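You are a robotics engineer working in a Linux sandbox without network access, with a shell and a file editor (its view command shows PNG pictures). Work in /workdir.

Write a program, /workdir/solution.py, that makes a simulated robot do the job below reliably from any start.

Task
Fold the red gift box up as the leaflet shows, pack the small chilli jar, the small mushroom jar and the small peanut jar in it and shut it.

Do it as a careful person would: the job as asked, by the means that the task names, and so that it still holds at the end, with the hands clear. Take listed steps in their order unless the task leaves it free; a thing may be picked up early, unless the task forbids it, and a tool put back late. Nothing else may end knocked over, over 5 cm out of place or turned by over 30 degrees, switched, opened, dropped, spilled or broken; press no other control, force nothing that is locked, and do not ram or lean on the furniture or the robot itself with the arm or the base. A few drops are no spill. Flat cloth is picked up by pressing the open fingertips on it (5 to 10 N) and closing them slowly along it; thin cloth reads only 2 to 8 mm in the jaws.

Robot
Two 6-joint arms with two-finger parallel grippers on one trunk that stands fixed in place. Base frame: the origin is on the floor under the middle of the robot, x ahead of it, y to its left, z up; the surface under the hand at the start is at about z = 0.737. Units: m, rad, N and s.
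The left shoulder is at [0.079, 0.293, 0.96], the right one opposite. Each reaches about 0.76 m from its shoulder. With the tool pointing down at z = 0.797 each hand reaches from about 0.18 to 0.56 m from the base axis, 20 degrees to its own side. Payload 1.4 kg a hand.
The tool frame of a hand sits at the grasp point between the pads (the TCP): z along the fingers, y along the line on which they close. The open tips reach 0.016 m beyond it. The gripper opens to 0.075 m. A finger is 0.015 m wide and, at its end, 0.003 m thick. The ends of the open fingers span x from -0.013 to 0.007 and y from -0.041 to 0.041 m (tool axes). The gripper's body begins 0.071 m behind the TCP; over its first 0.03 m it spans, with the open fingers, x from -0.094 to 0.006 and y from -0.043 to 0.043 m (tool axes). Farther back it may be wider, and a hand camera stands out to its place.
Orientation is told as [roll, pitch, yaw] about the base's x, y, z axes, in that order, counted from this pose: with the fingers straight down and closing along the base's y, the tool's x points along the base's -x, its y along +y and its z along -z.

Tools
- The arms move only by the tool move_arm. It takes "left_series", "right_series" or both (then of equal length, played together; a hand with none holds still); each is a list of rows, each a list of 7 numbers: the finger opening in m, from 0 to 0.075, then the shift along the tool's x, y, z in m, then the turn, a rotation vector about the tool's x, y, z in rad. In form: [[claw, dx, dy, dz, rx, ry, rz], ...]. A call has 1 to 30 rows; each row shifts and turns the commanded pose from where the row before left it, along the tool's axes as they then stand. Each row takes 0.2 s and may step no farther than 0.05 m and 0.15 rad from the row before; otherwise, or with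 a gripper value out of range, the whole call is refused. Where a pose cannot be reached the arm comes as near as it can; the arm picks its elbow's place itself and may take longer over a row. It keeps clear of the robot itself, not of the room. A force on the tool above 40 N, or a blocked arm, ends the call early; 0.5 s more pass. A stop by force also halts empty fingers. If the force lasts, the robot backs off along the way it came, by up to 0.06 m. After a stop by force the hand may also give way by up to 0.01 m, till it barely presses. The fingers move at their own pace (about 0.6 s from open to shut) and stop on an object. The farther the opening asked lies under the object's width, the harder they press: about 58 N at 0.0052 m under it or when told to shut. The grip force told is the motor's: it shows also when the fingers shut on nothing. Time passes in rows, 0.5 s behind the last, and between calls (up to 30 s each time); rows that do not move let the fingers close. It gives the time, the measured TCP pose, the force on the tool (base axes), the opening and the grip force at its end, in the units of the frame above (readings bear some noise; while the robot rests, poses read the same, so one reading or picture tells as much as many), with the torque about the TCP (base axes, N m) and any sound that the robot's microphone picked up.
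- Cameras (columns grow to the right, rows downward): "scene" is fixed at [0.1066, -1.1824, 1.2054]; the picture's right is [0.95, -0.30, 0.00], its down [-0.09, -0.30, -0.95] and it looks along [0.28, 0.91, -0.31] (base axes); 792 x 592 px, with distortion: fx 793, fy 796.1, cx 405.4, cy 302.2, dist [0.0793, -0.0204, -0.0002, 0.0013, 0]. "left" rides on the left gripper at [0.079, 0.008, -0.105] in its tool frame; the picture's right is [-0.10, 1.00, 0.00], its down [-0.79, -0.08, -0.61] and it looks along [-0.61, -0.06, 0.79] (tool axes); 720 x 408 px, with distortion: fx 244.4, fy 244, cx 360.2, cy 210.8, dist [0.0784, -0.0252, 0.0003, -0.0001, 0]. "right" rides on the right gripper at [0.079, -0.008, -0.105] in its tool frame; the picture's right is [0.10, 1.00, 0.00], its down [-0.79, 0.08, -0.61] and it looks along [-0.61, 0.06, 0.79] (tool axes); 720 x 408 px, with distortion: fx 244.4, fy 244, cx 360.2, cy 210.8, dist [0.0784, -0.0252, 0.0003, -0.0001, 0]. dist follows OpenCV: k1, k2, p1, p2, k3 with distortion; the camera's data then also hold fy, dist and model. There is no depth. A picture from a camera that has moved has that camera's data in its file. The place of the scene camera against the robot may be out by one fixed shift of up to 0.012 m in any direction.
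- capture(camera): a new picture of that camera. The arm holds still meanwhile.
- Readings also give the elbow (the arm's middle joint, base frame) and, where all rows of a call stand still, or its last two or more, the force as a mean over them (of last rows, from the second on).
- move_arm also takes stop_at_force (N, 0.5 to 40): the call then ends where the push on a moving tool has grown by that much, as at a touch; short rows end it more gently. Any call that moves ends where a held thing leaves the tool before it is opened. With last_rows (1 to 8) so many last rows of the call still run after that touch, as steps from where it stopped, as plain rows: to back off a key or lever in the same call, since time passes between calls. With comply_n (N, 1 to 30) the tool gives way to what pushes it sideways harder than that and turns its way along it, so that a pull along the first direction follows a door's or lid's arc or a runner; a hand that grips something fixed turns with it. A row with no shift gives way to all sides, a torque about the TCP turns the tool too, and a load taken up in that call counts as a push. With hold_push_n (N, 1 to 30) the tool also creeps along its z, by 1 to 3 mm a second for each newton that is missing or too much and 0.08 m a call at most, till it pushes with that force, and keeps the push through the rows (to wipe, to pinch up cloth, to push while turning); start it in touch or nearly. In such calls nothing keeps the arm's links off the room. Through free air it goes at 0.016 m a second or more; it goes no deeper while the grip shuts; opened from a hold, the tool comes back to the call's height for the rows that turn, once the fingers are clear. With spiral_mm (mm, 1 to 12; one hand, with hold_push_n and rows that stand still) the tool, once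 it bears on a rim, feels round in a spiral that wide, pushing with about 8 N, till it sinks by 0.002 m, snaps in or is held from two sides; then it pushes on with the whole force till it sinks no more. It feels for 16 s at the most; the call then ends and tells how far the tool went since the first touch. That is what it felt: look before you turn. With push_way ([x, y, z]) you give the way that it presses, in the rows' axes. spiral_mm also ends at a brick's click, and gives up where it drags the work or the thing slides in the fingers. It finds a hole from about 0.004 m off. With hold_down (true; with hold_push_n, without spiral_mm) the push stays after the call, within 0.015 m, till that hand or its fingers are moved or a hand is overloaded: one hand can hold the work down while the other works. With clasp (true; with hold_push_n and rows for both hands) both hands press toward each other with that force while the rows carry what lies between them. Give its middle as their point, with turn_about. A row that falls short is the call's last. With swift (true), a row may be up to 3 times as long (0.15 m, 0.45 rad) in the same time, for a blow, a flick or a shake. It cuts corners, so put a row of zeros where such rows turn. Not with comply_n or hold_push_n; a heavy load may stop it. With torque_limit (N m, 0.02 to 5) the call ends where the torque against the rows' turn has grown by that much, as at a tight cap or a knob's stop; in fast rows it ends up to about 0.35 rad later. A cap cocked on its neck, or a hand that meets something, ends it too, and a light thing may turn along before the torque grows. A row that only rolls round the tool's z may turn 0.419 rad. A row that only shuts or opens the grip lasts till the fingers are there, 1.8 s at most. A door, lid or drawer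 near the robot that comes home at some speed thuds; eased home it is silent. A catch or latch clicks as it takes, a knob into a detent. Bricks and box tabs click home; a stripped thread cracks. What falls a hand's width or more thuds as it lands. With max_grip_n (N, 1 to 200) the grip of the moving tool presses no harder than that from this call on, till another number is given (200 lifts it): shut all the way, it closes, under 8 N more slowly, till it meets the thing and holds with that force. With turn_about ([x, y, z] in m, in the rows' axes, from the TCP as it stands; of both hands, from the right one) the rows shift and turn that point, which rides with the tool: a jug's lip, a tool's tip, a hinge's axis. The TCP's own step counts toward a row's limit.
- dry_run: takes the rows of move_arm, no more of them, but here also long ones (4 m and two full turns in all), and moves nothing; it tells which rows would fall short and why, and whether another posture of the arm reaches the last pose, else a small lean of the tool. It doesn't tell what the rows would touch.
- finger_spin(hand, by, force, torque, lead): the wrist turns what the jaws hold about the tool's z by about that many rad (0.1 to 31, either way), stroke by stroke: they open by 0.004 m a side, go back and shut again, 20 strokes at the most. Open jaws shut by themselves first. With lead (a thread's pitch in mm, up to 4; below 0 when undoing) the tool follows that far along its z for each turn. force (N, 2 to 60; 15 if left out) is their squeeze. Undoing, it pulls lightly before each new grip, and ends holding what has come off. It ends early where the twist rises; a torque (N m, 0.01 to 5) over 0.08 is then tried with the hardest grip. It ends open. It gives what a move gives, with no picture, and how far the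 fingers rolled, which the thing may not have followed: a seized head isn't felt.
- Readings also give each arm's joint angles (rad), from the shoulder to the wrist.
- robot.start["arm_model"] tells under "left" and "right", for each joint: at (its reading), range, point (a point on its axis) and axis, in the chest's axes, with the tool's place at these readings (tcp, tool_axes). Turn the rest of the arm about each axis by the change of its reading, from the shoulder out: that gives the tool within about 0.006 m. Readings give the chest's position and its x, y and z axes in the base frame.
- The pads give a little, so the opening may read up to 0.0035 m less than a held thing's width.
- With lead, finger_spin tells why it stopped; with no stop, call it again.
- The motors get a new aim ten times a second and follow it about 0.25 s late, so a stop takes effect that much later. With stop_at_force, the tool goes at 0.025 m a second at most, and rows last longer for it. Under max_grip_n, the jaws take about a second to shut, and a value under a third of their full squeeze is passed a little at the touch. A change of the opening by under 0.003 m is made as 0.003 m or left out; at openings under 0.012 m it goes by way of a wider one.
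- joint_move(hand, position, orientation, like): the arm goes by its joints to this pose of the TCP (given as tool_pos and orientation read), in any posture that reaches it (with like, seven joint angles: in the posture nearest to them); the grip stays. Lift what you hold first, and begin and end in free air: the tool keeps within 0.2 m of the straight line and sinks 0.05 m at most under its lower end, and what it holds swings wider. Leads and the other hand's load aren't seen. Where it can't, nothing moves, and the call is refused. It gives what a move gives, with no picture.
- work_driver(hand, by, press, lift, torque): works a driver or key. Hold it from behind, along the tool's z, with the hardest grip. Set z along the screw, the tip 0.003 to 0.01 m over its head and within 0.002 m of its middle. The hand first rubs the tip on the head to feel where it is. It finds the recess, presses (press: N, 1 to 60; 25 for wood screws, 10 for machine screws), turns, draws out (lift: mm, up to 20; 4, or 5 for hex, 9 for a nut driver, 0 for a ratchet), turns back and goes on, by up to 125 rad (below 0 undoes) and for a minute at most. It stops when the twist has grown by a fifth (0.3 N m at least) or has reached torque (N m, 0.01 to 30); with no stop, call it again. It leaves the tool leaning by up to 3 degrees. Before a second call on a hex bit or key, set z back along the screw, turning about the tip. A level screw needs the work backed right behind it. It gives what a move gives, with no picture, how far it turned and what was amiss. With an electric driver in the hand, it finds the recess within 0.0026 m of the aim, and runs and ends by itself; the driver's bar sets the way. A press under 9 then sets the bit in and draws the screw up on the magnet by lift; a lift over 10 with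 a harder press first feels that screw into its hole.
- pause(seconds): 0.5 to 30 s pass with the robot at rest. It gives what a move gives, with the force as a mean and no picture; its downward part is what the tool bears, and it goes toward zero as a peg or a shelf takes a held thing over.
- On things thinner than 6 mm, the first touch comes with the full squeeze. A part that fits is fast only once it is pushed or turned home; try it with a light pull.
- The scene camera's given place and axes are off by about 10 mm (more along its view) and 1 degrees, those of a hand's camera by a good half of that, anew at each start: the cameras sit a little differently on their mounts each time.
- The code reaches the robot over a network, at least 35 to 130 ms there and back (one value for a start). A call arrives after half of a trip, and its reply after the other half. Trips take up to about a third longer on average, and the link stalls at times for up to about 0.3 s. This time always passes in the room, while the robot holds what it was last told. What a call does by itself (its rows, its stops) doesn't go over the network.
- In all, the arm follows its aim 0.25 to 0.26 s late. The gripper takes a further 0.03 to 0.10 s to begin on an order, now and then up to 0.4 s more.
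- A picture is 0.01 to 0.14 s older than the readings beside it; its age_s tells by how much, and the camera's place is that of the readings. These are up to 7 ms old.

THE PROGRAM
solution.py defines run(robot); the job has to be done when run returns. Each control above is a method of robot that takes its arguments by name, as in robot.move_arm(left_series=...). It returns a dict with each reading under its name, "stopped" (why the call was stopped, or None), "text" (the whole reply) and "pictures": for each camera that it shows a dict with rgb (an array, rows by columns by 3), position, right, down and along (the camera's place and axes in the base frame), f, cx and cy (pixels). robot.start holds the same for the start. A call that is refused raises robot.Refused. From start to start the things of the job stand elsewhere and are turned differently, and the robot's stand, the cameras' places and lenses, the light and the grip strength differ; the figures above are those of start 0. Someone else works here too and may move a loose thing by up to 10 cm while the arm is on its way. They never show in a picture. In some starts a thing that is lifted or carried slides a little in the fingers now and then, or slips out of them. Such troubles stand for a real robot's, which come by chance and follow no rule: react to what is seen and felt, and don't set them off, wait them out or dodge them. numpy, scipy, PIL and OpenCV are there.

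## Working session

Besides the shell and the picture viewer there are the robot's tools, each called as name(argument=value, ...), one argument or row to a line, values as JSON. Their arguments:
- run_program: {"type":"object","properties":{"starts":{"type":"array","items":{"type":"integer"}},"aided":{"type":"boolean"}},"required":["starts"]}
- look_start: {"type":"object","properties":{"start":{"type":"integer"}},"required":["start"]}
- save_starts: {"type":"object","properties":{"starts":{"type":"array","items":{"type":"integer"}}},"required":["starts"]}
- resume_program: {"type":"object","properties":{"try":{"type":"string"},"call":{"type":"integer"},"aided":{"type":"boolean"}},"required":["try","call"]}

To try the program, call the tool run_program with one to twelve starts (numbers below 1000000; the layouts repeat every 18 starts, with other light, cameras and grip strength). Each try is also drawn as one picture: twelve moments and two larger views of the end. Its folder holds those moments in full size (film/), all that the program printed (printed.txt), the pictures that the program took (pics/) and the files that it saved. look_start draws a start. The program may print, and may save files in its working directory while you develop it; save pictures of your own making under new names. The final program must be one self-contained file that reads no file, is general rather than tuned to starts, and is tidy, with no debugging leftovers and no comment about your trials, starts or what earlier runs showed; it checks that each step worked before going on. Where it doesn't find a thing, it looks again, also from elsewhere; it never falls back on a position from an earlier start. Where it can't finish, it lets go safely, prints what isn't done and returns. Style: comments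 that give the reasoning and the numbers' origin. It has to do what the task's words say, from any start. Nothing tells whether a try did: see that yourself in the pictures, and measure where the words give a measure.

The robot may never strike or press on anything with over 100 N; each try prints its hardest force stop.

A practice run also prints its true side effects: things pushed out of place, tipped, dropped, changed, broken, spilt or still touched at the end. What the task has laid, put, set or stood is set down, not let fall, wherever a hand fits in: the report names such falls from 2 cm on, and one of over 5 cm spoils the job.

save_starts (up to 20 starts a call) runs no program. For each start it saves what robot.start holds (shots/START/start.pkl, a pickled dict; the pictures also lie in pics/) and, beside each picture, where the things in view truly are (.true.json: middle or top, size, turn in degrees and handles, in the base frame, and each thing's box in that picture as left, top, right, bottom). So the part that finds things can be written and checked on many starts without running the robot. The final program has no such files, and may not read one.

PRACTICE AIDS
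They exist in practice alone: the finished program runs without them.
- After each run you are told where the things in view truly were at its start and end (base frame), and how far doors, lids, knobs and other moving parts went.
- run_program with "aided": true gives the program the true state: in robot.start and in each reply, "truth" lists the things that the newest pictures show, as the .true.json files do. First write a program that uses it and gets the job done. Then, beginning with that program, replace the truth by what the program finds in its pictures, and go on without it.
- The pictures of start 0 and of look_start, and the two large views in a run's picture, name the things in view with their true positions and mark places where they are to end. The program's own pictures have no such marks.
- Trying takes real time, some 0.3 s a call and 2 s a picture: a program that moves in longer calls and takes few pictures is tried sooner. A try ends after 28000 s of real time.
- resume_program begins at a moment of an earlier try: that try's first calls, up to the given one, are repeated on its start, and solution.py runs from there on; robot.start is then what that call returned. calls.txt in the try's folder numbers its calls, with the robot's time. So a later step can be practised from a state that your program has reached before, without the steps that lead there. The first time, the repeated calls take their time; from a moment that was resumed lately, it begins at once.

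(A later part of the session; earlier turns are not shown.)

```bash
cd /workdir; cat src/d_track.py; cat go.sh chk.sh all.sh dev/lg.sh
```

```text
from d_see import *
# ------------------------------------------------------------------------------------------
# Seeing the half-folded box: its model is drawn into the pictures and changed till it fits
# ------------------------------------------------------------------------------------------

SHAPES = [FLOOR] + [panel.corners for panel in PANELS.values()]
SHEETS = [np.c_[shape, np.full(len(shape), CARD / 2)] for shape in SHAPES]
STARTS = np.cumsum([0] + [len(shape) for shape in SHAPES])
EDGE, FIRM, FLAT, THIN = 4, 3, 0.2, 0.03


def solid(box):
    """The corners of the floor and of all panels in the room, and each one's normal."""
    frames = box.frames().values()
    corners = np.vstack([sheet @ axes.T + shift for sheet, (axes, shift) in zip(SHEETS, frames)])
    return box.world(corners), np.array([axes[:, 2] for axes, _ in frames]) @ box.axes.T


def in_front(shape, depth=10):
    """The part of a polygon, given in a camera's axes, that lies before that camera."""
    if shape[:, 2].min() > depth:
        return shape
    kept = []
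    for a, b in zip(shape, np.roll(shape, -1, 0)):
        if a[2] > depth:
            kept.append(a)
        if (a[2] > depth) != (b[2] > depth):
            kept.append(a + (b - a) * (depth - a[2]) / (b[2] - a[2]))
    return np.array(kept)


class Evidence:
    """What a picture says about where card and its edges are."""

    def __init__(self, view):
        self.view = view
        lens = np.array([[view.focal[0], 0, view.middle[0]], [0, view.focal[1], view.middle[1]], Z])
        red, green, blue = cv2.split(cv2.undistort(view.colours, lens, np.array(view.distortion)))
        rich = (red - np.minimum(green, blue)) / (red + 0.08)  # also on the lid's yellow print
        # 1 on card, -1 on the table, 0 on the robot, which is dark and may hide either.
        card = np.clip((rich - 0.42) / 0.12, -1, 1)
        self.card = card * np.clip(red / 0.1 - np.where(card > 0, 1, 3.5), 0, 1).astype(np.float32)
        slopes = np.hypot(*[[cv2.filter2D(image, -1, kernel, anchor=(1, 1))
                             for kernel in (np.outer((1, 2, 1), (-1, 1)) / 4, np.outer((-1, 1), (1, 2, 1)) / 4)]
                            for image in (np.log(red + 0.15), rich)])
        size = np.hypot(*slopes)
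        # An edge counts in full from 3 % a pixel on; one that the picture lacks counts against.
        sharp = slopes * size / (cv2.dilate(size, np.ones((5, 5))) ** 2 + THIN ** 2)
        self.edges = (sharp - FLAT) * cv2.dilate(np.maximum(self.card, 0), np.ones((5, 5)))

    def draw(self, corners, normals, labels):
        centre, axes = self.view.camera
        levels = (corners[STARTS[:-1]] * normals).sum(1)
        facing = np.sign(normals @ centre - levels)
        own = (corners + np.repeat(normals * facing[:, None], np.diff(STARTS), 0) * CARD / 2 - centre) @ axes
        # A panel can hide another only if it stands out before that one's plane, and that one
        # reaches behind its own.
        heights = (corners @ normals.T - levels) * facing
        hides = ((np.maximum.reduceat(heights, STARTS[:-1]) > 1)
                 & (np.minimum.reduceat(heights, STARTS[:-1]) < -1).T)
        image, left = np.zeros(self.card.shape, np.uint8), np.ones(len(SHAPES))
        for _ in SHAPES:
            i = np.argmin(hides @ left - 99 * left)
            left[i] = 0
            shape = in_front(own[STARTS[i]:STARTS[i + 1]])
            if len(shape):
                pixels = shape[:, :2] / shape[:, 2:] * self.view.focal + self.view.middle
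                cv2.fillPoly(image, [np.round(pixels * 16).astype(np.int32)], labels[i], shift=4)
        return image

    def support(self, image):
        """In pixels: the drawing is to lie on card, and its lines on edges."""
        x, y, wide, high = cv2.boundingRect(image)
        part = slice(max(y - 1, 0), y + high + 2), slice(max(x - 1, 0), x + wide + 2)
        image, card, across, down = (layer[part] for layer in (image, self.card, *self.edges))

        def total(values, where):
            return cv2.mean(values, where.view(np.uint8))[0] * np.count_nonzero(where)
        lines = total(across[:, 1:], image[:, 1:] != image[:, :-1]) + total(down[1:], image[1:] != image[:-1])
        return total(card, image > 0) + EDGE * lines

    def rim_votes(self, image):
        """For the pixels 3 or 4 inside and outside the drawing's outline: 1 if right, -1 if wrong."""
        core, inner, outer, halo = (change(image, np.ones((size, size))) > 0 for change, size in (
            (cv2.erode, 9), (cv2.erode, 5), (cv2.dilate, 5), (cv2.dilate, 9)))
        return np.r_[self.card[inner & ~core], -self.card[halo & ~outer]]


class Fit:
    """Moves a box and bends its creases till it fits the pictures. The creases in `loose` are
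    tried at all angles, those that are folded near theirs."""

    def __init__(self, views, box, loose):
        self.pictures, self.box = [Evidence(view) for view in views], box
        self.names = [name for name in PANELS if (name in loose or box.angles[name]) and name not in box.locked]
        labels = {None: 1}  # panels that lie in one plane are drawn as one
        for name, panel in PANELS.items():
            labels[name] = len(labels) + 1 if name in self.names or name in box.locked else labels[panel.parent]
        self.labels = list(labels.values())
        self.before, self.expected = (np.r_[box.origin[:2], box.yaw, [angles[name] for name in self.names]]
                                      for angles in (box.angles, {**box.angles, **loose}))
        self.loose = [3 + i for i, name in enumerate(self.names) if name in loose]
        self.firmness = np.r_[0, 0, 0, [15 if name in loose else 50 * FIRM for name in self.names]]

    def shape(self, values):
        self.box.origin[:2], self.box.yaw = values[:2], values[2]
        self.box.angles.update(zip(self.names, values[3:]))
        return solid(self.box)

    def drawings(self, values):
        shape = self.shape(values)
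        return [(picture, picture.draw(*shape, self.labels)) for picture in self.pictures]

    def rated(self, values):
        # What the pictures leave open stays as it was expected.
        support = sum(picture.support(image) for picture, image in self.drawings(values))
        return support - self.firmness @ np.log1p((values - self.expected) ** 2 / 50), list(values)

    def moves(self, values):
        """Changes worth a pixel each: of one value alone, and with the later ones making up for it."""
        def pixels(values):
            corners = self.shape(values)[0]
            return np.ravel([picture.view.project(corners)[0] for picture in self.pictures])
        alone = np.eye(len(values))
        slopes = np.array([pixels(values + change) for change in alone]) - pixels(values)
        moves = np.vstack([alone, np.linalg.cholesky(np.linalg.inv(slopes @ slopes.T + alone)).T])
        return moves / np.maximum(np.abs(moves @ slopes).max(1, keepdims=True), 0.4)

    def climb(self, best, sizes, count=None):
        """Takes the first `count` moves, in steps of these sizes, for as long as the fit gains."""
        moves = self.moves(best[1])[:count]
        for size in sizes:
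            before = -np.inf
            while best[0] > before + 10:
                before = best[0]
                for move in moves * size:
                    best = max(best, self.rated(best[1] + move), self.rated(best[1] - move))
        return best

    def sweep(self, best):
        for i in self.loose:
            best = max(best, *(self.rated(np.r_[best[1][:i], angle, best[1][i + 1:]]) for angle in range(-8, 97, 4)))
        return self.climb(best, (6, 3, 1.5))

    def run(self, wide=False):
        """With `wide` the box is sought all round. Returns the share of its outline that is wrong."""
        starts = [self.rated(self.expected)]
        if np.abs(self.before - self.expected).max() > 20:
            starts.append(self.rated(self.before))
        if wide:
            places = product(range(-125, 126, 25), range(-125, 126, 25), range(-36, 37, 12))
            starts += sorted(self.rated(self.expected + np.r_[place, [0] * len(self.names)]) for place in places)[-3:]
        best = max([self.climb(starts[0], (3, 1.5))] + [self.sweep(self.climb(start, (12, 4), 3)) for start in starts])
        best = self.climb(self.sweep(best), (1, 0.5))
        votes = np.concatenate([picture.rim_votes(image) for picture, image in self.drawings(best[1])])
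        return ((votes < -0.5).sum() + 20) / ((np.abs(votes) > 0.5).sum() + 20)


# ------------------------------------------------------------------------------------------
# Seeing the jars
# ------------------------------------------------------------------------------------------

JAR_RADIUS, JAR_HEIGHT = 23.0, 39.0
LID_COLOURS = {  # of the colours that View has set off against the table's
    'chilli': lambda r, g, b: (r - g > 0.4 * r) & (r > 0.4),
    'mushroom': lambda r, g, b: g - r > 0.04 * g + 0.01,
    'peanut': lambda r, g, b: (g - b > 0.25 * g + 0.03) & (g > 0.68 * r) & (r > 0.6),
}


def ground(low, high, z, cell):
    xs, ys = np.arange(low[0], high[0], cell), np.arange(low[1], high[1], cell)
    return np.stack(np.broadcast_arrays(xs[:, None], ys[None], z), -1)


# Half rings round a jar: radius, height, 1 if on the camera's side, and what the lid's colour
# counts there. The lamps' glare can whiten the top of the lid, but not its skirt.
JAR_RINGS = [(20, 32, 1, 0.7), (19, 39, -1, 0.3), (27, 18, 1, -0.6), (27, 39, -1, -0.6)]


def find_jar(views, name, table, low=(120, -760), high=(860, 620), least=0.48):
    """The middle of the foot of the jar whose lid fits best in all pictures, or None. A jar
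    scores 0.6 to 0.9, a corner of the red blank up to 0.4."""
    cell = 3.0
    offsets = ground((-33, -33), (34, 34), 0, cell)[..., :2]
    low, high, total, weights = np.subtract(low, 33), np.add(high, 33), 0, 0
    for view in views:
        score, seen = 0, 1
        for radius, height, side, worth in JAR_RINGS:
            points = ground(low, high, table + height, cell)
            pixels, within = view.project(points)
            colours = cv2.remap(view.colours, pixels.astype(np.float32), None, cv2.INTER_LINEAR)
            lid = LID_COLOURS[name](*cv2.split(colours)) & within
            masks = np.dstack([lid, lid | within & (colours.max(-1) > 0.35)]).astype(np.float32)
            ring = np.clip(1.6 - np.abs(np.linalg.norm(offsets, axis=-1) - radius) / 2.5, 0, 1)
            kernels = np.dstack([unit(offsets), np.ones(ring.shape)]) * (ring / ring.sum())[..., None]
            toward = side * unit((view.camera[0] - points) * (1, 1, 0)) + Z
            means = sum(cv2.filter2D(masks, -1, kernels[..., i]) * toward[..., i, None] for i in range(3))
            score, seen = score + worth * means[..., 0], seen * means[..., 1]
        weight = seen * (300 / np.linalg.norm(points - view.camera[0], axis=-1)) ** 2
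        total, weights = total + weight * score, weights + weight
    score, points = (total / (weights + 0.1))[11:-11, 11:-11], points[11:-11, 11:-11]
    find_jar.score = score
    if score.max() < least:
        return None
    top = points[np.unravel_index(score.argmax(), score.shape)]
    share = np.maximum(score - score.max() + 0.1, 0) * (np.linalg.norm(points - top, axis=-1) < 20)
    return vec(*(points * share[..., None]).sum((0, 1))[:2] / share.sum(), table)


def is_bare(views, place):
    """Whether some picture shows nothing but plain table for 40 mm round a place."""
    points = ground(place - 40, place + 41, place[2], 4.0)
    for view in views:
        pixels, within = view.project(points)
        colours = cv2.remap(view.colours, pixels.astype(np.float32), None, cv2.INTER_LINEAR)
        steps = [np.abs(np.diff(np.log(colours.mean(-1) + 0.01), axis=i)).max() for i in (0, 1)]
        if within.all() and colours.min() > 0.5 and np.ptp(colours, axis=-1).max() < 0.2 and max(steps) < 0.08:
            return True
    return False
#!/bin/bash
# go.sh "steps" [state]
cat > /workdir/solution.py <<F
import sys; sys.path.insert(0,'/workdir/dev')
from harness import play
def run(robot): play(robot,"""$1""",${2:+"'$2'"})
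F
#!/bin/bash
python3 /workdir/dev/off.py "$@" | sed -E 's/ [LR]:[lr](fe|be|ow|wt|iw)\/f[-+0-9]*=-?[0-9]+//g' | grep -E '=|FAIL'
#!/bin/bash
# all steps offline; $1 = grep pattern, $2 = shift of X
D=${2:-0}
(python3 dev/off.py "raise_back" X=$((285+D)) &
python3 dev/off.py "flip_back" X=$((316+D)) bw=33 rbe=26; wait
python3 dev/off.py "raise_front" X=$((${FX:-420}+D)) bw=43 rbe=25 &
python3 dev/off.py "fold_ears(R)" X=$((385+D)) fw=69 bw=43 rbe=25 rfe=9; wait
python3 dev/off.py "fold_ears(L)" X=$((385+D)) fw=62 bw=33 rbe=89 rfe=89 &
python3 dev/off.py "right_side left_side" X=$((385+D)) fw=61 bw=35 be=89 fe=89; wait
python3 dev/off.py "pack pack pack crease_wings squeeze_wing(L) squeeze_wing(R) crease_flap tuck" X=$((390+D)) fw=89 bw=89 be=89 fe=89 ow=90 wt=90 iw=90 ) | grep -oE "^[a-z_]+:[0-9]+|^FAILED.*| [^ ]*($1)[^ ]*" | tr -d '\n' | sed -E 's/([a-z_]+:[0-9]+|FAILED)/\n\1/g' | grep -E "=|FAIL"
#!/bin/bash
# lg.sh RUN from to [exclude-regex]
awk -v a=$2 -v b=$3 '{n=$1+0; if(n>0) c=n; if(c>=a&&c<=b) print}' /workdir/runs/$1*/log.txt | grep -Ev "${4:-^$}" | cut -c1-${5:-150}
```

```bash
cd /workdir; cat dev/harness.py; ls runs | tail -8; for s in 19 35 28 29; do echo "--- $s"; grep -n "==" runs/090_start$s/log.txt | cut -c1-160; done
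```

```text
SNAP={}; LOUD=['$^']; OPT=dict(fix=True,stop=None,fails=2)
import re,sys,pickle,time,traceback,os; sys.path[:0]=['/workdir/src','/workdir/dev']
from e_steps import *
import common,x
np.set_printoptions(suppress=True,precision=1,linewidth=200)
def ab(n): return ''.join(w[0] for w in n.split())
def log(*o,loud=False):
    print(*o,file=open('log.txt','a'))
    if loud: print(*o)
fm=lambda v,d=0:','.join(f'{x:.{d}f}' for x in v)
class Stop(Exception): pass
class Spy:
    """wraps the robot: counts calls, keeps truth, saves pictures"""
    def __init__(s,r): s.r=r; s.start=r.start; s.n=0; s.T={}; s.new={}; s.upd(r.start); s.job=None; s.tag=''; s.t=0
    def upd(s,r):
        s.new={t['name'].replace('tuck ',''):dict(t,n=s.n) for t in r.get('truth',[])} or s.new; s.T.update(s.new)
    def __getattr__(s,k):
        f=getattr(s.r,k)
        if k=='Refused': return f
        def g(**kw):
            try: r=f(**kw)
            except s.r.Refused as e: log('    ## refused',k,e); raise
            s.n+=1; s.upd(r)
            if 'time_s' in r: s.t=r['time_s']
            if 'left_grip_force' in r: s.last=r
            for l in r['text'].split('\n'):
                if re.search('sound|heard|click|thud',l): log('    ##',l[:100])
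            if r.get('stopped'): log('    ##',s.n,k,r.get('time_s'),r.get('stopped')[:110])
            if k=='capture':
                c=kw['camera']; j=s.job; a=getattr(j,c,None)
                pickle.dump(dict(pic=r['pictures'][c],T=s.T,cam=c,arm=a,box=j.box),open(f'c{s.n:03d}_{c}_{s.tag}.pkl','wb'))
            return r
        return g
class Dev(Job):
    def snap(s,*cs):
        for c in cs: s.robot.capture(camera=c)
    def lockears(s): s.box.lock({n:89. for n in PANELS if 'ear' in n}); s.track({'lid':5})
    def loud(s,r): LOUD[0]=r
    def opt(s,**k): OPT.update(k)
    def snapat(s,**k): SNAP.update(k)
    def rawbox(s,since=None):
        T={k:v for k,v in s.robot.T.items() if v.get('n',0)>=(s.robot.n if since is None else since) and (k=='red gift box' or k[13:] in('back wall','front wall','left outer wall','right outer wall'))}
        if 'red gift box' not in T: return None
        x,y,th,z=common.boxpose(T)
        if len(T)<3: th=np.radians(T['red gift box']['yaw']+90)
        return Box(x*1e3,y*1e3,z*1e3,np.degrees(th))
    def mine(s,p): return s.gauge[1].world(s.gauge[0].own(p))
    def truebox(s,since=None):
        t=s.rawbox(since)
        return t and hasattr(s,'gauge') and Box(*s.mine(t.origin),t.yaw+s.gauge[1].yaw-s.gauge[0].yaw)
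    def survey(s,p):
        v=super().survey(p); t=s.rawbox(s.robot.n-1)
        if t: s.gauge=(t,deepcopy(s.box)); log('gauge',s.box.origin-t.origin,round(s.box.yaw-t.yaw,1))
        return v
    def seek_jars(s,*a):
        super().seek_jars(*a); s.jarerr()
    def jarerr(s):
        if hasattr(s,'gauge'): log('jars',*[f"{n[0]}({fm(p[:2])})e({fm((p-s.mine(np.array(s.robot.T[f'small {n} jar']['centre'])*1e3))[:2])})" for n,p in s.jars.items()])
    def track(s,expected=(),*arms):
        n0=s.robot.n; b0=deepcopy(s.box); t0=time.process_time(); bad=''
        if len(arms)==1 and s.robot.T: s.look(s.other(arms[0]))
        try: super().track(expected,*arms)
        except Failed:
            bad='LOST'
            if not (s.robot.T and OPT['fix']): raise
        finally:
            t=s.truebox(n0+1)
            if t:
                for n in PANELS:
                    v=s.robot.T.get('red gift box '+n,{}); t.angles[n]=v['now'] if v.get('n',0)>n0 else None
            pickle.dump(dict(n=range(n0+1,s.robot.n+1),box=b0,loose=dict(expected),arms=[a.name for a in arms or s.arms],true=t,got=s.box,tag=s.robot.tag),open(f't{s.robot.n:03d}.pkl','wb'))
        b=s.box; o=[f'{s.robot.n} track{bad} ({fm([*b.origin[:2],b.yaw])})']
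        if t:
            e=np.r_[(b.origin-t.origin)[:2],b.yaw-t.yaw]; o.append(f'e({fm(e,1)})')
            if OPT['fix'] and (bad or np.abs(e*(1,1,2)).max()>3.5): b.origin[:2]=t.origin[:2]; b.yaw=t.yaw; o.append('FIX')
        for n in PANELS:
            tr=t.angles[n] if t else None
            if n not in b.locked and (b.angles[n] or tr and abs(tr)>5):
                o.append(f'{ab(n)}={b.angles[n]:.0f}'+('' if tr is None else f'/{tr:.0f}'))
                if tr is not None and OPT['fix'] and abs(b.angles[n]-tr)>4: b.angles[n]=tr; o[-1]+='!'
        log(*o,'%.1fs'%(time.process_time()-t0))

    def note(s,tag,full=False):
        if not s.box: return
        o=[f'{s.robot.n} {tag}']; last=s.__dict__.setdefault('_l',{})
        for a in s.arms:
            if last.get(a.name) is not a.aim and not tag.startswith('==') or tag.startswith('fail'): o.append(f'{a.name[0].upper()}e({fm((a.where()-a.aim.at)@s.box.axes)})F({fm(a.force()@s.box.axes)})')
            last[a.name]=a.aim
        for n in PANELS:
            v=s.robot.T.get('red gift box '+n,{}).get('now',0)
            if abs(v-last.get(n,0))>1.5 or (full and abs(v-last.get(n+'!',0))>1.5):
                o.append(f'{ab(n)}={v:.0f}'); last[n]=v
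                if full: last[n+'!']=v
        t=s.truebox()
        if t:
            d=np.r_[s.box.own(t.origin),t.yaw-s.box.yaw,s.robot.T['red gift box']['tilt']]
            if np.abs(d-last.get('box',0)).max()>1.5: o.append(f'box({fm(d)})'); last['box']=d
        log(*o,loud=re.match(LOUD[0],tag) or tag.startswith('fail'))
        for k,cs in SNAP.items():
            if re.match(k,tag): s.snap(*cs.split())
    def save(s,tag):
        s.saved=s.robot.n,s.robot.T
        for v in [v for r in s.rounds for v,_ in r]+s.overview: v.__dict__.pop('colours',0)
        pickle.dump({k:v for k,v in s.__dict__.items() if k!='robot'},open(f's{s.robot.n}.pkl','wb')); s.note(f'== {tag} t={time.time()-T0[0]:.0f}/{s.robot.t:.0f}',True)
    def next_step(s):
        d=super().next_step(); s.save(d and d[0])
        if not d: log('DONE',s.robot.n,round(time.time()-T0[0]),loud=True); return d
        s.robot.tag=d[0].replace(' the ',' ').replace(' ','-')
        if OPT['stop'] and re.search(OPT['stop'],d[0]): raise Stop(d[0])
        return d
    def recover(s):
        e=sys.exc_info(); s.note('fail '+str(e[1])[:150]+' '+' '.join(f'{f.name}:{f.lineno}' for f in traceback.extract_tb(e[2])[1:5]),True); s.snap('scene'); OPT['fails']-=1
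        if OPT['fails']<0: raise Stop('fails')
        super().recover()
T0=[0]
def play(robot,steps,state=None):
    spy=Spy(robot); T0[0]=time.time()
    if state: j=Dev.__new__(Dev); j.__dict__=pickle.load(open('/workdir/runs/'+state,'rb')); spy.n,T=j.saved; spy.T={**T,**spy.T}; j.robot=spy
    else: j=Dev(spy)
    spy.job=j
    if not hasattr(j,'bent'): j.bent=Counter({'front wall':137,'back wall':110,'lid':8})
    try:
        for st in steps.split():
            spy.tag=st.split('(')[0]; eval(('x.'+st+'(j)' if st[0]=='x' else 'j.'+st+('' if '(' in st else '()')),{'j':j,'L':j.left,'R':j.right,**globals()})
            if not st.startswith(('snap','loud','opt','work')): j.save('after '+st)
    except Stop as e: log('stopped before',e,spy.n,round(time.time()-T0[0]),loud=True)
    except Exception: log(repr(sys.exc_info()[1])[:400],[(f.name,f.lineno) for f in traceback.extract_tb(sys.exc_info()[2])][2:],loud=True); j.note('fail',True); j.snap('scene')
087_start34
087_start35
088_start27
089_start27
090_start19
090_start28
090_start29
090_start35
--- 19
4:15 == move the jars aside t=31/11
8:29 == move the jars aside t=57/38
12:43 == move the jars aside t=77/56
16:58 == lay the blank straight t=101/76
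23:108 == raise the back wall t=180/127
37:146 == crease the back wall t=278/184 bw=33 rbe=27 box(0,1,0,-0,0)
44:165 == fold the front wall t=323/214 bw=48 l=4 row=0 rwt=1 rlw=1
67:232 == fold the right ears in t=501/314 fw=70 bw=44 lfe=-1 rfe=9
81:263 == fold the left ears in t=562/362 fw=62 bw=34 rfe=88 rbe=88
91:291 == fold the left ears in t=612/404 box(1,1,0,0,0)
95:308 == fold the left ears in t=642/428 box(1,1,0,0,0)
103:328 == fold the right wall t=680/457 bw=27 lbe=89 box(0,-0,0,0,0)
115:371 == fold the right wall t=773/506 fw=77 bw=46 lfe=82 box(0,-0,0,0,0)
154:456 == fold the left wall t=1005/616 fw=86 bw=88 lfe=89 lbe=89 rbe=90 row=90 rwt=90 riw=91 box(-1,2,0,-0,0)
182:507 == pack the jars t=1171/686 fw=89 low=90 lwt=90 liw=89 riw=89 box(-2,-0,0,0,0)
187:525 == pack the jars t=1198/711
192:543 == pack the jars t=1228/737
197:561 == bend the wings t=1256/761
201:572 == fold the left wing in t=1309/785 llw=47 rlw=48 box(-1,2,0,-0,0)
209:593 == fold the right wing in t=1372/816 bw=91 l=4 llw=90 box(-3,0,0,-0,0)
217:614 == fold the flap t=1436/849 l=4 rlw=91
223:637 == shut the lid t=1529/890 bw=89 l=-4 f=50
236:664 == shut the lid t=1592/926 bw=91 l=77 f=100 box(-1,2,0,-0,0)
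--- 35
4:15 == move the jars aside t=35/11
8:29 == move the jars aside t=64/41
12:44 == lay the blank straight t=86/60
19:95 == raise the back wall t=167/110 box(0,0,0,0,0)
33:133 == crease the back wall t=263/166 bw=33 rbe=28 box(1,-0,0,-0,0)
40:152 == fold the front wall t=307/195 bw=49 l=4 low=0 row=0 rwt=1 rlw=1 box(1,-0,0,-0,0)
--- 28
4:15 == move the jars aside t=34/12
8:29 == lay the blank straight t=60/40
15:82 == raise the back wall t=155/99
29:120 == crease the back wall t=262/160 bw=34 rbe=27 box(2,-1,0,0,0)
36:139 == fold the front wall t=308/190 bw=50 l=1 row=0 rwt=1 rlw=2 box(2,0,0,1,0)
59:209 == fold the right ears in t=512/296 fw=69 bw=45 lfe=-1 rfe=9 rwt=1 box(1,0,0,0,0)
73:240 == fold the left ears in t=581/344 fw=63 bw=36 rfe=88 rbe=88
87:271 == fold the right wall t=649/392 bw=27 lfe=88 lbe=89
120:345 == fold the left wall t=856/492 fw=87 bw=85 lfe=88 rfe=90 rbe=90 row=90 rwt=92 riw=89 box(0,2,0,0,0)
147:392 == pack the jars t=1012/558 fw=89 bw=89 low=90 lwt=90 liw=90 box(-1,0,0,0,0)
--- 29
4:15 == move the jars aside t=34/12
9:35 == move the jars aside t=69/46
13:49 == move the jars aside t=88/64
17:66 == lay the blank straight t=111/84
24:120 == raise the back wall t=207/142 box(0,0,0,0,0)
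38:158 == crease the back wall t=304/200 bw=34 rbe=27 box(1,-0,0,-0,0)
45:177 == fold the front wall t=348/230 bw=50 l=2 low=0 lwt=-0 liw=0 row=0 rwt=1 rlw=1 box(2,-1,0,-0,0)
68:255 == fold the right ears in t=562/341 fw=70 bw=45 lfe=-1 rfe=9 box(0,-0,0,-0,0)
82:286 == fold the left ears in t=633/391 fw=64 bw=34 rfe=89 rbe=88
96:317 == fold the right wall t=701/439 fw=62 bw=27 lfe=88 lbe=89
131:397 == fold the left wall t=923/541 fw=86 bw=86 lfe=88 lbe=89 row=90 rwt=85 riw=95 box(-1,1,0,-1,0)
160:445 == fold the left wall t=1086/611 lfe=88 lbe=88 low=52 lwt=52 liw=64 box(-1,0,0,-0,0)
```

```bash
cd /workdir; dev/lg.sh 090_start19 500 700 '^$' 230
```

```text
501 track (398,6,-1) e(1.7,-0.0,-0.3) fw=90/89 bw=88/89 l=4/4 0.4s
507 track (399,5,-1) e(1.8,0.1,-0.0) l=4 0.4s
507 == pack the jars t=1171/686 fw=89 low=90 lwt=90 liw=89 riw=89 box(-2,-0,0,0,0)
510 jar seen [ 3.9 -2.1  0. ] Re(-1,1,1)F(2,-1,-3)
513 jar 44.9 Re(1,-0,0)F(1,-0,-2)
519 jar down Re(2,0,2)F(1,0,-4)
525 track (395,1,0) e(0.9,-0.0,0.1) l=4 0.5s
525 == pack the jars t=1198/711
528 jar seen [10.2  2.4  0. ] Le(0,-1,1)F(2,1,-2)
531 jar 44.2 Le(2,0,0)F(-1,-0,2)
537 jar down Le(1,-1,2)F(1,-0,-4)
543 track (395,3,-1) e(1.7,-0.8,-0.3) l=4 0.6s
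543 == pack the jars t=1228/737
546 jar seen [-2.8 -0.7  0. ] Le(1,0,3)F(0,-0,-1)
549 jar 44.9 Le(2,1,1)F(0,-0,-0)
555 jar down Le(0,-1,1)F(1,-0,-5)
561 track (395,5,-1) e(1.4,0.7,-0.3) l=4 0.4s
561 == bend the wings t=1256/761
564 pinch 2.0 2.0 Le(-1,0,0)F(1,-0,-0) Re(1,-0,1)F(0,1,-1) llw=8 rlw=9 box(2,-1,0,1,0)
566 wing Le(-0,-1,-4)F(-0,-0,1) Re(-3,-0,-3)F(1,0,1) llw=98 rlw=97 box(13,-1,0,-1,1)
572 track (408,2,1) e(1.2,-1.5,0.3) l=9 llw=48/47 rlw=42/48 1.3s
572 == fold the left wing in t=1309/785 llw=47 rlw=48 box(-1,2,0,-0,0)
576 pinch 2.5 Re(-1,-0,0)F(0,1,-1) bw=91
579 track (410,2,1) e(2.1,-2.3,0.1) l=9/5 llw=48 rlw=42/48 0.3s
582 wing 75 Le(-3,-3,0)F(-1,-2,-0) Re(2,2,3)F(0,0,-16) llw=82
583 wing 105 Le(3,1,2)F(0,-3,-1) llw=105
584 wing 135 Le(6,1,3)F(2,-3,-0) l=0 llw=133
585 wing 5.5 Le(-3,4,2)F(1,-3,-2) l=8 llw=172
593 track (411,4,1) e(2.8,-0.4,0.4) l=6 rlw=43/48 0.7s
593 == fold the right wing in t=1372/816 bw=91 l=4 llw=90 box(-3,0,0,-0,0)
597 pinch 2.5 Le(-2,1,-1)F(0,-2,-2)
600 track (411,4,1) e(2.1,-0.2,0.3) l=5/4 rlw=43 0.3s
603 wing 75 Le(-1,-1,1)F(0,-0,-16) Re(-3,5,1)F(-1,1,0) rlw=79
604 wing 105 Re(1,-1,3)F(1,3,-1) rlw=103
605 wing 135 Re(6,-2,1)F(1,2,-0) l=0 rlw=132
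606 wing 5.0 Re(-3,-5,2)F(0,2,-1) l=5 rlw=172 box(-1,1,0,0,0)
614 track (411,5,1) e(0.4,0.1,0.1) l=4 0.6s
614 == fold the flap t=1436/849 l=4 rlw=91
618 pinch 2.5 Le(-1,0,-0)F(0,-1,-1) bw=89
621 track (413,5,1) e(2.0,0.3,-0.7) l=4/4 0.3s
625 pinch 2.1 Le(1,-1,2)F(0,-0,-16) Re(-1,-0,-1)F(-0,0,-1)
628 flap Re(-2,0,0)F(7,4,-1) bw=84 l=-17 f=100
637 track (411,2,2) e(1.7,-0.5,0.0) l=-3 f=50 1.0s
637 == shut the lid t=1529/890 bw=89 l=-4 f=50
641 tuck Re(9,2,10)F(1,1,-4) bw=91 l=38 f=85
643 track (411,1,2) e(1.8,-2.0,0.3) l=41/38 f=83/85 0.6s
648 tuck Le(-1,-1,2)F(0,0,-14) Re(0,2,1)F(3,0,-4) l=50 f=93 box(1,2,0,0,0)
651 tuck Re(-2,1,-2)F(5,-1,-3) l=56 f=108
652 tuck Re(0,2,1)F(5,-1,-4) l=60 f=115
653 tuck Re(1,1,-0)F(5,-0,-3) l=65 f=117
654 tuck Re(2,1,-1)F(5,-1,-2) l=70
657 tuck Re(4,1,1)F(4,-1,-2) l=73
658 tuck Re(7,-1,0)F(-1,-0,-6) l=76 f=101
659 tuck Re(7,-2,10)F(0,1,-10) l=79 f=99
660 tuck Re(7,-1,10)F(0,1,-18)
664 track (415,-0,3) e(1.5,-1.9,0.1) l=81 f=118/100 1.1s
664 == shut the lid t=1592/926 bw=91 l=77 f=100 box(-1,2,0,-0,0)
668 tuck Re(5,5,3)F(0,0,0) box(30,131,0,-6,0)
670 track (438,131,-3) e(0.8,-1.3,-0.2) l=79/76 f=108/100 1.0s
673 fail the right hand does not reach [393. 145. 863.] tuck:132 move:240 plan:162 Le(1,-1,2)F(-0,0,-14) Re(4,5,3)F(0,0,0) box(-6,1,0,0,0)
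stopped before fails 674 1613
```

```bash
cd /workdir; dev/lg.sh 090_start29 375 480 '^$' 230; echo; dev/lg.sh 090_start28 385 480 '^$' 260
```

```text
375 raise Re(0,2,-2)F(0,0,1) row=12 rwt=32 riw=6
376 raise Re(1,-2,-1)F(0,1,0) row=32 rwt=38 riw=8
377 raise Re(-0,-0,1)F(1,2,-2) row=56
378 raise Re(1,-1,-0)F(2,2,-3) row=78 rwt=40
379 roll 55.4 54.7 Re(0,1,2)F(1,1,-3) rbe=90 row=90 rwt=54 riw=14
380 roll 58.0 57.8 Re(1,-2,0)F(1,1,-3) rwt=87
381 roll 49.7 50.2 Re(3,-1,5)F(2,1,-5) rwt=99 riw=23
382 roll 41.7 40.3 Re(4,-0,6)F(0,1,-2) riw=43
383 roll 39.0 37.2 Re(4,-0,4)F(0,1,-3) riw=58
    ## 384 move_arm 525.1 stopped in row 7 (right hand): the held thing left the tool; the commanded pose is now the measured one
387 roll 17.5 Re(8,1,8)F(1,1,-5) lbe=91 rwt=69 riw=108 box(3,-1,0,0,1)
388 seat shut 8.7 Re(-3,-2,1)F(2,1,-2) rwt=74
389 seat 8.7 Re(-3,1,5)F(5,1,-27) riw=106
    ## heard: click, click
390 seat open Re(-3,3,5)F(4,1,-26) rwt=82 riw=97
397 track (386,3,1) e(0.6,-0.9,0.6) fw=88/86 bw=86/86 l=2/2 1.9s
397 == fold the left wall t=923/541 fw=86 bw=86 lfe=88 lbe=89 row=90 rwt=85 riw=95 box(-1,1,0,-1,0)
401 down Le(-0,-1,-0)F(-0,-0,-4)
402 push Le(-0,4,0)F(-0,-6,-3)
403 pry 7 Le(0,0,-0)F(-0,-5,1) low=3 lwt=2
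404 pry 18 Le(0,1,1)F(-0,-6,1) low=4 lwt=6 liw=6
405 pry 68 Le(-1,-3,-4)F(0,-3,0) low=8 lwt=49 liw=14
409 track (386,2,1) e(0.6,-1.3,0.6) fw=88/87 bw=86/86 l=2/2 lwt=21 2.0s
412 raise Le(-1,-1,3)F(0,-1,0) low=1 lwt=22 liw=3
413 raise Le(0,-2,-2)F(-0,-0,1) low=12 lwt=31 liw=6
414 raise Le(0,2,-0)F(0,-2,-1) low=34 lwt=35
415 raise Le(1,1,0)F(1,-2,-2) low=59 liw=8
416 raise Le(1,-1,1)F(-0,-1,-1) low=81 lwt=38
417 roll 55.4 54.3 Le(0,-0,2)F(1,-2,-3) lfe=90 low=90 lwt=55 liw=13
418 roll 58.0 57.8 Le(1,3,-0)F(0,-0,-3) lwt=88
419 roll 49.7 49.8 Le(4,2,4)F(1,-1,-4) lwt=99 liw=23
420 roll 41.7 43.3 Le(5,-1,5)F(0,-1,-3) liw=42
421 roll 39.0 37.6 Le(5,-1,6)F(-0,-0,-2) liw=55
    ## 422 move_arm 581.0 stopped in row 7 (left hand): the held thing left the tool; the commanded pose is now the measured one
425 roll 18.2 Le(8,-4,8)F(0,-0,-5) lbe=91 lwt=69 liw=105 box(1,-0,0,-1,0)
426 seat shut 11.0 Le(-4,0,-1)F(2,0,-2) liw=109
427 seat 9.5 Le(-3,-3,4)F(3,0,-23)
428 seat open Le(-3,-5,4)F(2,1,-23)
430 seat 8.4 Le(-5,-2,1)F(3,-0,-27) liw=112
431 seat open Le(-6,-4,1)F(4,0,-29) liw=109
433 seat 8.4 Le(-5,-2,2)F(4,-1,-29) lwt=68 liw=112
434 seat open Le(-5,-4,3)F(4,-0,-29) lwt=70 liw=108
    ## 435 move_arm 599.6 stopped in row 2 (left hand): the force on the tool passed its limit at 40 N (the readings are from after the 
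435 fail a move ended early: stopped in row 2 (left hand): the force on the tool passed its limit at 40 N (the readings are from after the stop); the commanded left_side:383 fold_side:353 seat_side:330 press_home:344 Le(1,-4,10)F(
445 track (390,2,0) e(0.7,-0.0,0.3) fw=86 bw=86 l=2 low=50/52 lwt=66/52 liw=52/64 rlw=1/1 2.4s
445 == fold the left wall t=1086/611 lfe=88 lbe=88 low=52 lwt=52 liw=64 box(-1,0,0,-0,0)
450 seat 8.7 Re(-3,2,4)F(5,1,-21)
451 seat open Re(-2,2,4)F(3,0,-19) rwt=91 riw=90
456 raise Le(-0,2,-1)F(-0,-1,1) Re(-2,1,4)F(3,1,-20) low=86
TypeError("can't multiply sequence by non-int of type 'numpy.bool'") [('work', 205), ('left_side', 383), ('fold_side', 352), ('roll_side', 315)]
456 fail Le(-0,2,-1)F(-0,-1,1) Re(-2,1,4)F(3,1,-20) low=86 rbe=90 rwt=91 riw=89

386 track (395,6,1) e(-0.1,2.0,-0.6) fw=90/89 bw=86/89 l=5/0 0.4s
392 track (397,5,1) e(1.1,-0.0,-0.4) l=0 0.5s
392 == pack the jars t=1012/558 fw=89 bw=89 low=90 lwt=90 liw=90 box(-1,0,0,0,0)
395 jar seen [14.7 -2.4  0. ] Re(1,0,1)F(0,-0,-0)
395 fail the peanut jar is no longer where it was pack:142 pick:68 Le(-1,0,0)F(0,0,0) Re(1,0,1)F(0,-0,-0)
404 track (397,4,1) e(1.4,-1.1,0.1) l=-0 rlw=3/2 0.7s
425 fail the peanut jar is no longer where it was pack:142 pick:68 Le(-0,1,-1)F(0,-0,-0) Re(0,-1,0)F(1,1,-1)
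433 track (396,2,1) e(-0.2,-3.4,-0.3) l=1 rlw=5/2 0.7s
454 fail the peanut jar is no longer where it was pack:142 pick:68 Le(-0,1,-2)F(0,-0,-0) Re(0,-2,-0)F(0,0,-0) box(0,3,0,0,0)
462 track (396,4,1) e(-0.4,-1.2,0.0) l=-0 rlw=5/2 0.7s
Failed('a jar was not found') [('work', 210), ('recover', 114), ('recover', 194), ('seek_jars', 56), ('seek_jars', 39)]
```

```bash
cd /workdir; ls runs/090_start19 | grep -E "^c6[4-9]" ; ls runs/090_start19/film runs/090_start19/pics | tail -30; cat dev/p.py; dev/lg.sh 081_start3 625 660 '^$' 200
```

```text
c642_right_shut-lid.pkl
c643_left_shut-lid.pkl
c663_left_shut-lid.pkl
c664_right_shut-lid.pkl
c669_right_shut-lid.pkl
c670_left_shut-lid.pkl
c674_scene_shut-lid.pkl
650_left.json
650_left.png
651_right.json
651_right.png
664_left.json
664_left.png
665_right.json
665_right.png
672_left.json
672_left.png
673_right.json
673_right.png
688_left.json
688_left.png
689_right.json
689_right.png
695_right.json
695_right.png
696_left.json
696_left.png
716_left.json
716_left.png
717_right.json
717_right.png
722_right.json
722_right.png
723_left.json
723_left.png
727_scene.json
727_scene.png
import pickle,glob,sys,cv2,numpy as np
sys.path[:0]=['/workdir/dev','/workdir/src']
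import harness,common
ims=[]
for a in sys.argv[1:]:
    run,n=a.split('/')[:2]
    c=pickle.load(open(glob.glob(f'/workdir/runs/{run}*/c{int(n):03d}_*')[0],'rb')); im=c['pic']['rgb'][...,::-1]
    if a.count('/')>1: x,y,w=map(int,a.split('/')[2].split(',')); im=cv2.resize(im[y:y+int(w*408/720),x:x+w],(720,408),interpolation=cv2.INTER_CUBIC)
    im=cv2.resize(im,(int(im.shape[1]*408/im.shape[0]),408)); ims.append(np.pad(im,((0,0),(0,720-im.shape[1]),(0,0))))
common.sheet(ims,'/workdir/out/a.png',cols=2)
625 tuck Re(26,13,16)F(0,-0,-3) l=44
626 tuck Re(14,-1,5)F(-1,0,-7) l=29 f=112
627 tuck Re(19,3,23)F(0,2,-14) l=31 f=122
628 tuck Re(16,4,21)F(1,2,-21)
632 track (389,-8,2) e(1.4,-0.5,0.0) l=26/25 f=64/65 0.6s
632 == shut the lid t=1422/886 bw=89 l=25 f=65 box(-1,1,0,-0,0)
636 tuck Re(3,0,2)F(1,0,-3) l=41 f=84
638 track (389,-10,2) e(1.4,-2.2,-0.1) l=41/41 f=86/84 0.3s
647 tuck Le(-1,-2,2)F(0,0,-14) Re(2,0,1)F(1,-0,-2) l=51 f=107 box(2,2,0,-0,0)
648 tuck Re(4,0,5)F(1,-0,-3) l=55
649 tuck Re(7,1,5)F(1,0,-4) l=60 f=114
650 tuck Re(7,2,7)F(1,1,-6) l=66 f=116
651 tuck Re(3,0,-4)F(-1,-0,-6) bw=91 l=72 f=102
652 tuck Re(-0,1,-1)F(0,-0,-8) l=91 f=89
653 tuck Re(-1,3,-1)F(0,-0,-16)
657 track (394,-9,3) e(1.2,-0.9,-0.3) l=89/91 f=86/89 0.5s
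657 == None t=1474/918 bw=91 l=91 f=89 box(-1,1,0,0,0)
DONE 657 1474
```

```bash
cd /workdir; python3 dev/p.py 090_start19/663/180,60,360 090_start19/664/180,60,360 090_start19/674/250,150,300 090_start19/670/180,60,360
```

```text
(no output)
```

View /workdir/out/a.png

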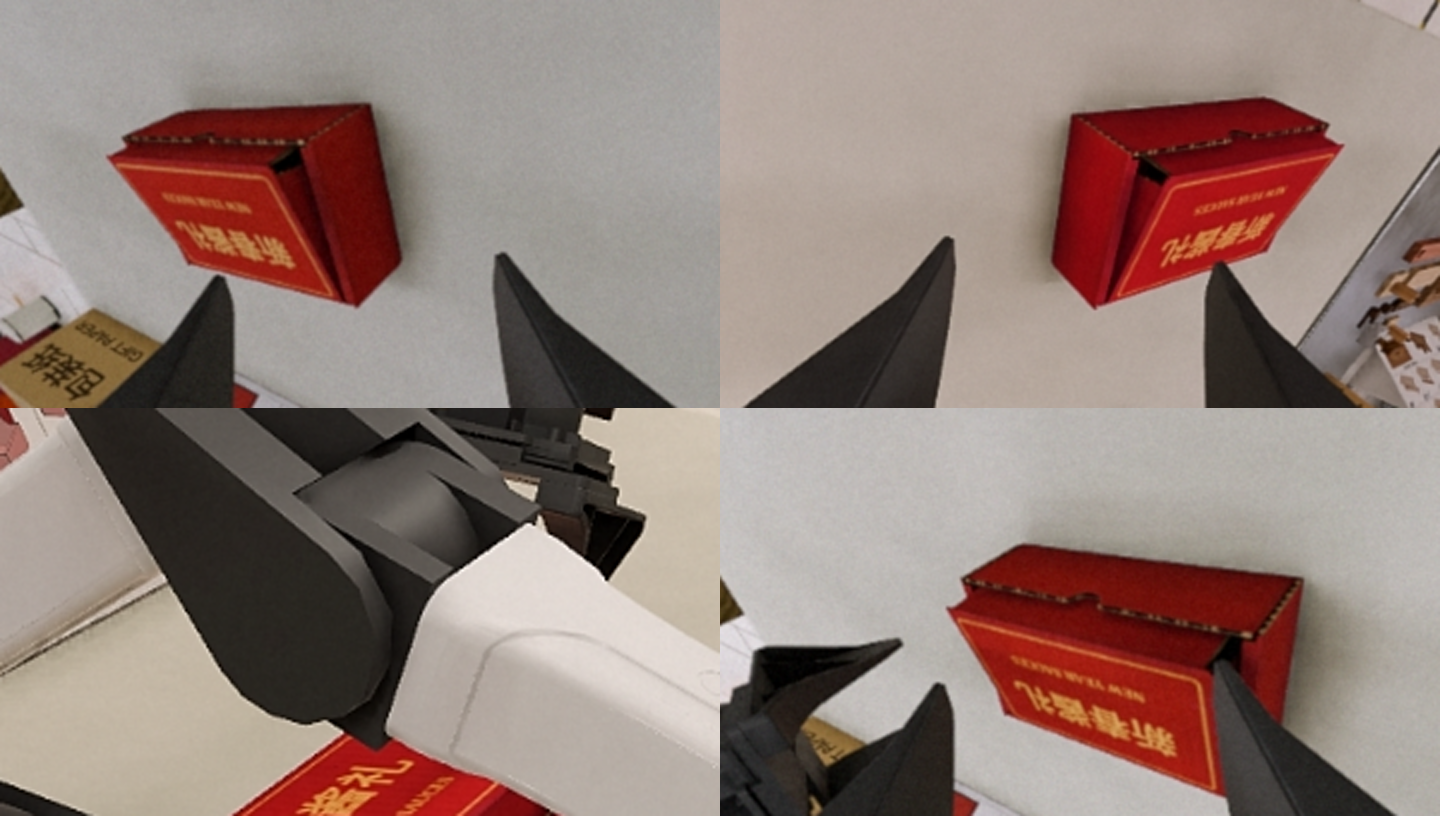

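```bash
cd /workdir; for r in 089_start27 090_start19 090_start28 090_start29; do echo "-- $r"; grep -E "seat|heard|roll [0-9.]+ [RL]e" runs/$r/log.txt | cut -c1-120; done
```

```text
-- 089_start27
376 roll 17.2 Re(7,3,11)F(0,1,-6) rwt=69 riw=107 box(2,1,0,1,1)
377 seat shut 9.4 Re(-3,-0,3)F(3,1,-5) lbe=91 rwt=78 riw=102
    ## heard: click, click
378 seat 9.0 Re(-4,0,3)F(2,0,-23) rwt=87 riw=93
379 seat open Re(-3,3,3)F(2,-0,-22) rwt=90 riw=89
415 roll 18.3 Le(6,-0,2)F(-2,-1,1) lwt=80 liw=100 box(4,1,0,-1,1)
    ## heard: click, click
416 seat shut 9.4 Le(-4,1,1)F(2,-1,-2) box(6,-1,0,-2,1)
417 seat 9.4 Le(-1,-1,5)F(3,-1,-24) lwt=88 liw=92
418 seat open Le(-1,-3,5)F(2,-0,-23) lwt=90 liw=89
420 seat 8.6 Le(-2,0,4)F(2,-1,-17) Re(1,2,7)F(0,-1,-25)
421 seat open Re(0,3,7)F(2,0,-27)
-- 090_start19
446 roll 18.1 Re(8,2,10)F(1,1,-6) rwt=69 riw=106 box(2,-1,0,0,1)
    ## heard: click, click
447 seat shut 8.8 Re(-3,-1,1)F(2,1,-2) rwt=80 riw=101
448 seat 8.8 Re(-3,-0,5)F(5,1,-27)
449 seat open Re(-3,2,5)F(5,1,-27) rwt=89 riw=91
485 roll 18.3 Le(7,-1,9)F(1,-2,-7) lfe=91 lbe=91 lwt=69 liw=107
489 seat shut 9.2 Le(-4,2,1)F(3,-1,-4) lwt=74 box(2,1,0,-2,0)
    ## heard: click, click
490 seat 9.4 Le(-4,-1,4)F(4,-1,-26) lwt=89 liw=91
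491 seat open Le(-4,-3,4)F(4,-0,-26) liw=89
493 seat 8.5 Le(-3,-1,4)F(4,-1,-21) Re(-6,0,2)F(3,-1,-28) lwt=91
494 seat open Re(-6,2,2)F(3,-1,-28) riw=89
-- 090_start28
335 roll 17.5 Re(9,1,9)F(0,1,-5) rwt=69 riw=107 box(3,-2,0,1,1)
336 seat shut 8.7 Re(-2,-2,2)F(2,1,-3) rwt=79 riw=102
    ## heard: click, click
337 seat 8.7 Re(-3,2,4)F(5,1,-26)
338 seat open Re(-4,3,3)F(4,0,-26) rwt=92 riw=87
373 roll 17.9 Le(8,-3,7)F(0,-1,-5) lwt=69 liw=107 box(0,2,0,-1,0)
374 seat shut 9.1 Le(-3,2,-0)F(1,-0,-1) liw=110
    ## heard: click, click
375 seat 9.5 Le(-5,-4,2)F(3,1,-23) bw=88 lwt=87 liw=94
376 seat open Le(-5,-5,1)F(2,1,-22) lwt=91 liw=90
378 seat 8.7 Le(-4,-2,2)F(2,1,-16) Re(-9,5,-0)F(5,-1,-29) box(2,2,0,-0,0)
379 seat open Re(-10,5,-1)F(5,-1,-29)
-- 090_start29
387 roll 17.5 Re(8,1,8)F(1,1,-5) lbe=91 rwt=69 riw=108 box(3,-1,0,0,1)
388 seat shut 8.7 Re(-3,-2,1)F(2,1,-2) rwt=74
389 seat 8.7 Re(-3,1,5)F(5,1,-27) riw=106
    ## heard: click, click
390 seat open Re(-3,3,5)F(4,1,-26) rwt=82 riw=97
425 roll 18.2 Le(8,-4,8)F(0,-0,-5) lbe=91 lwt=69 liw=105 box(1,-0,0,-1,0)
426 seat shut 11.0 Le(-4,0,-1)F(2,0,-2) liw=109
427 seat 9.5 Le(-3,-3,4)F(3,0,-23)
428 seat open Le(-3,-5,4)F(2,1,-23)
430 seat 8.4 Le(-5,-2,1)F(3,-0,-27) liw=112
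431 seat open Le(-6,-4,1)F(4,0,-29) liw=109
433 seat 8.4 Le(-5,-2,2)F(4,-1,-29) lwt=68 liw=112
434 seat open Le(-5,-4,3)F(4,-0,-29) lwt=70 liw=108
435 fail a move ended early: stopped in row 2 (left hand): the force on the tool passed its limit at 40 N (the readings 
450 seat 8.7 Re(-3,2,4)F(5,1,-21)
451 seat open Re(-2,2,4)F(3,0,-19) rwt=91 riw=90
```

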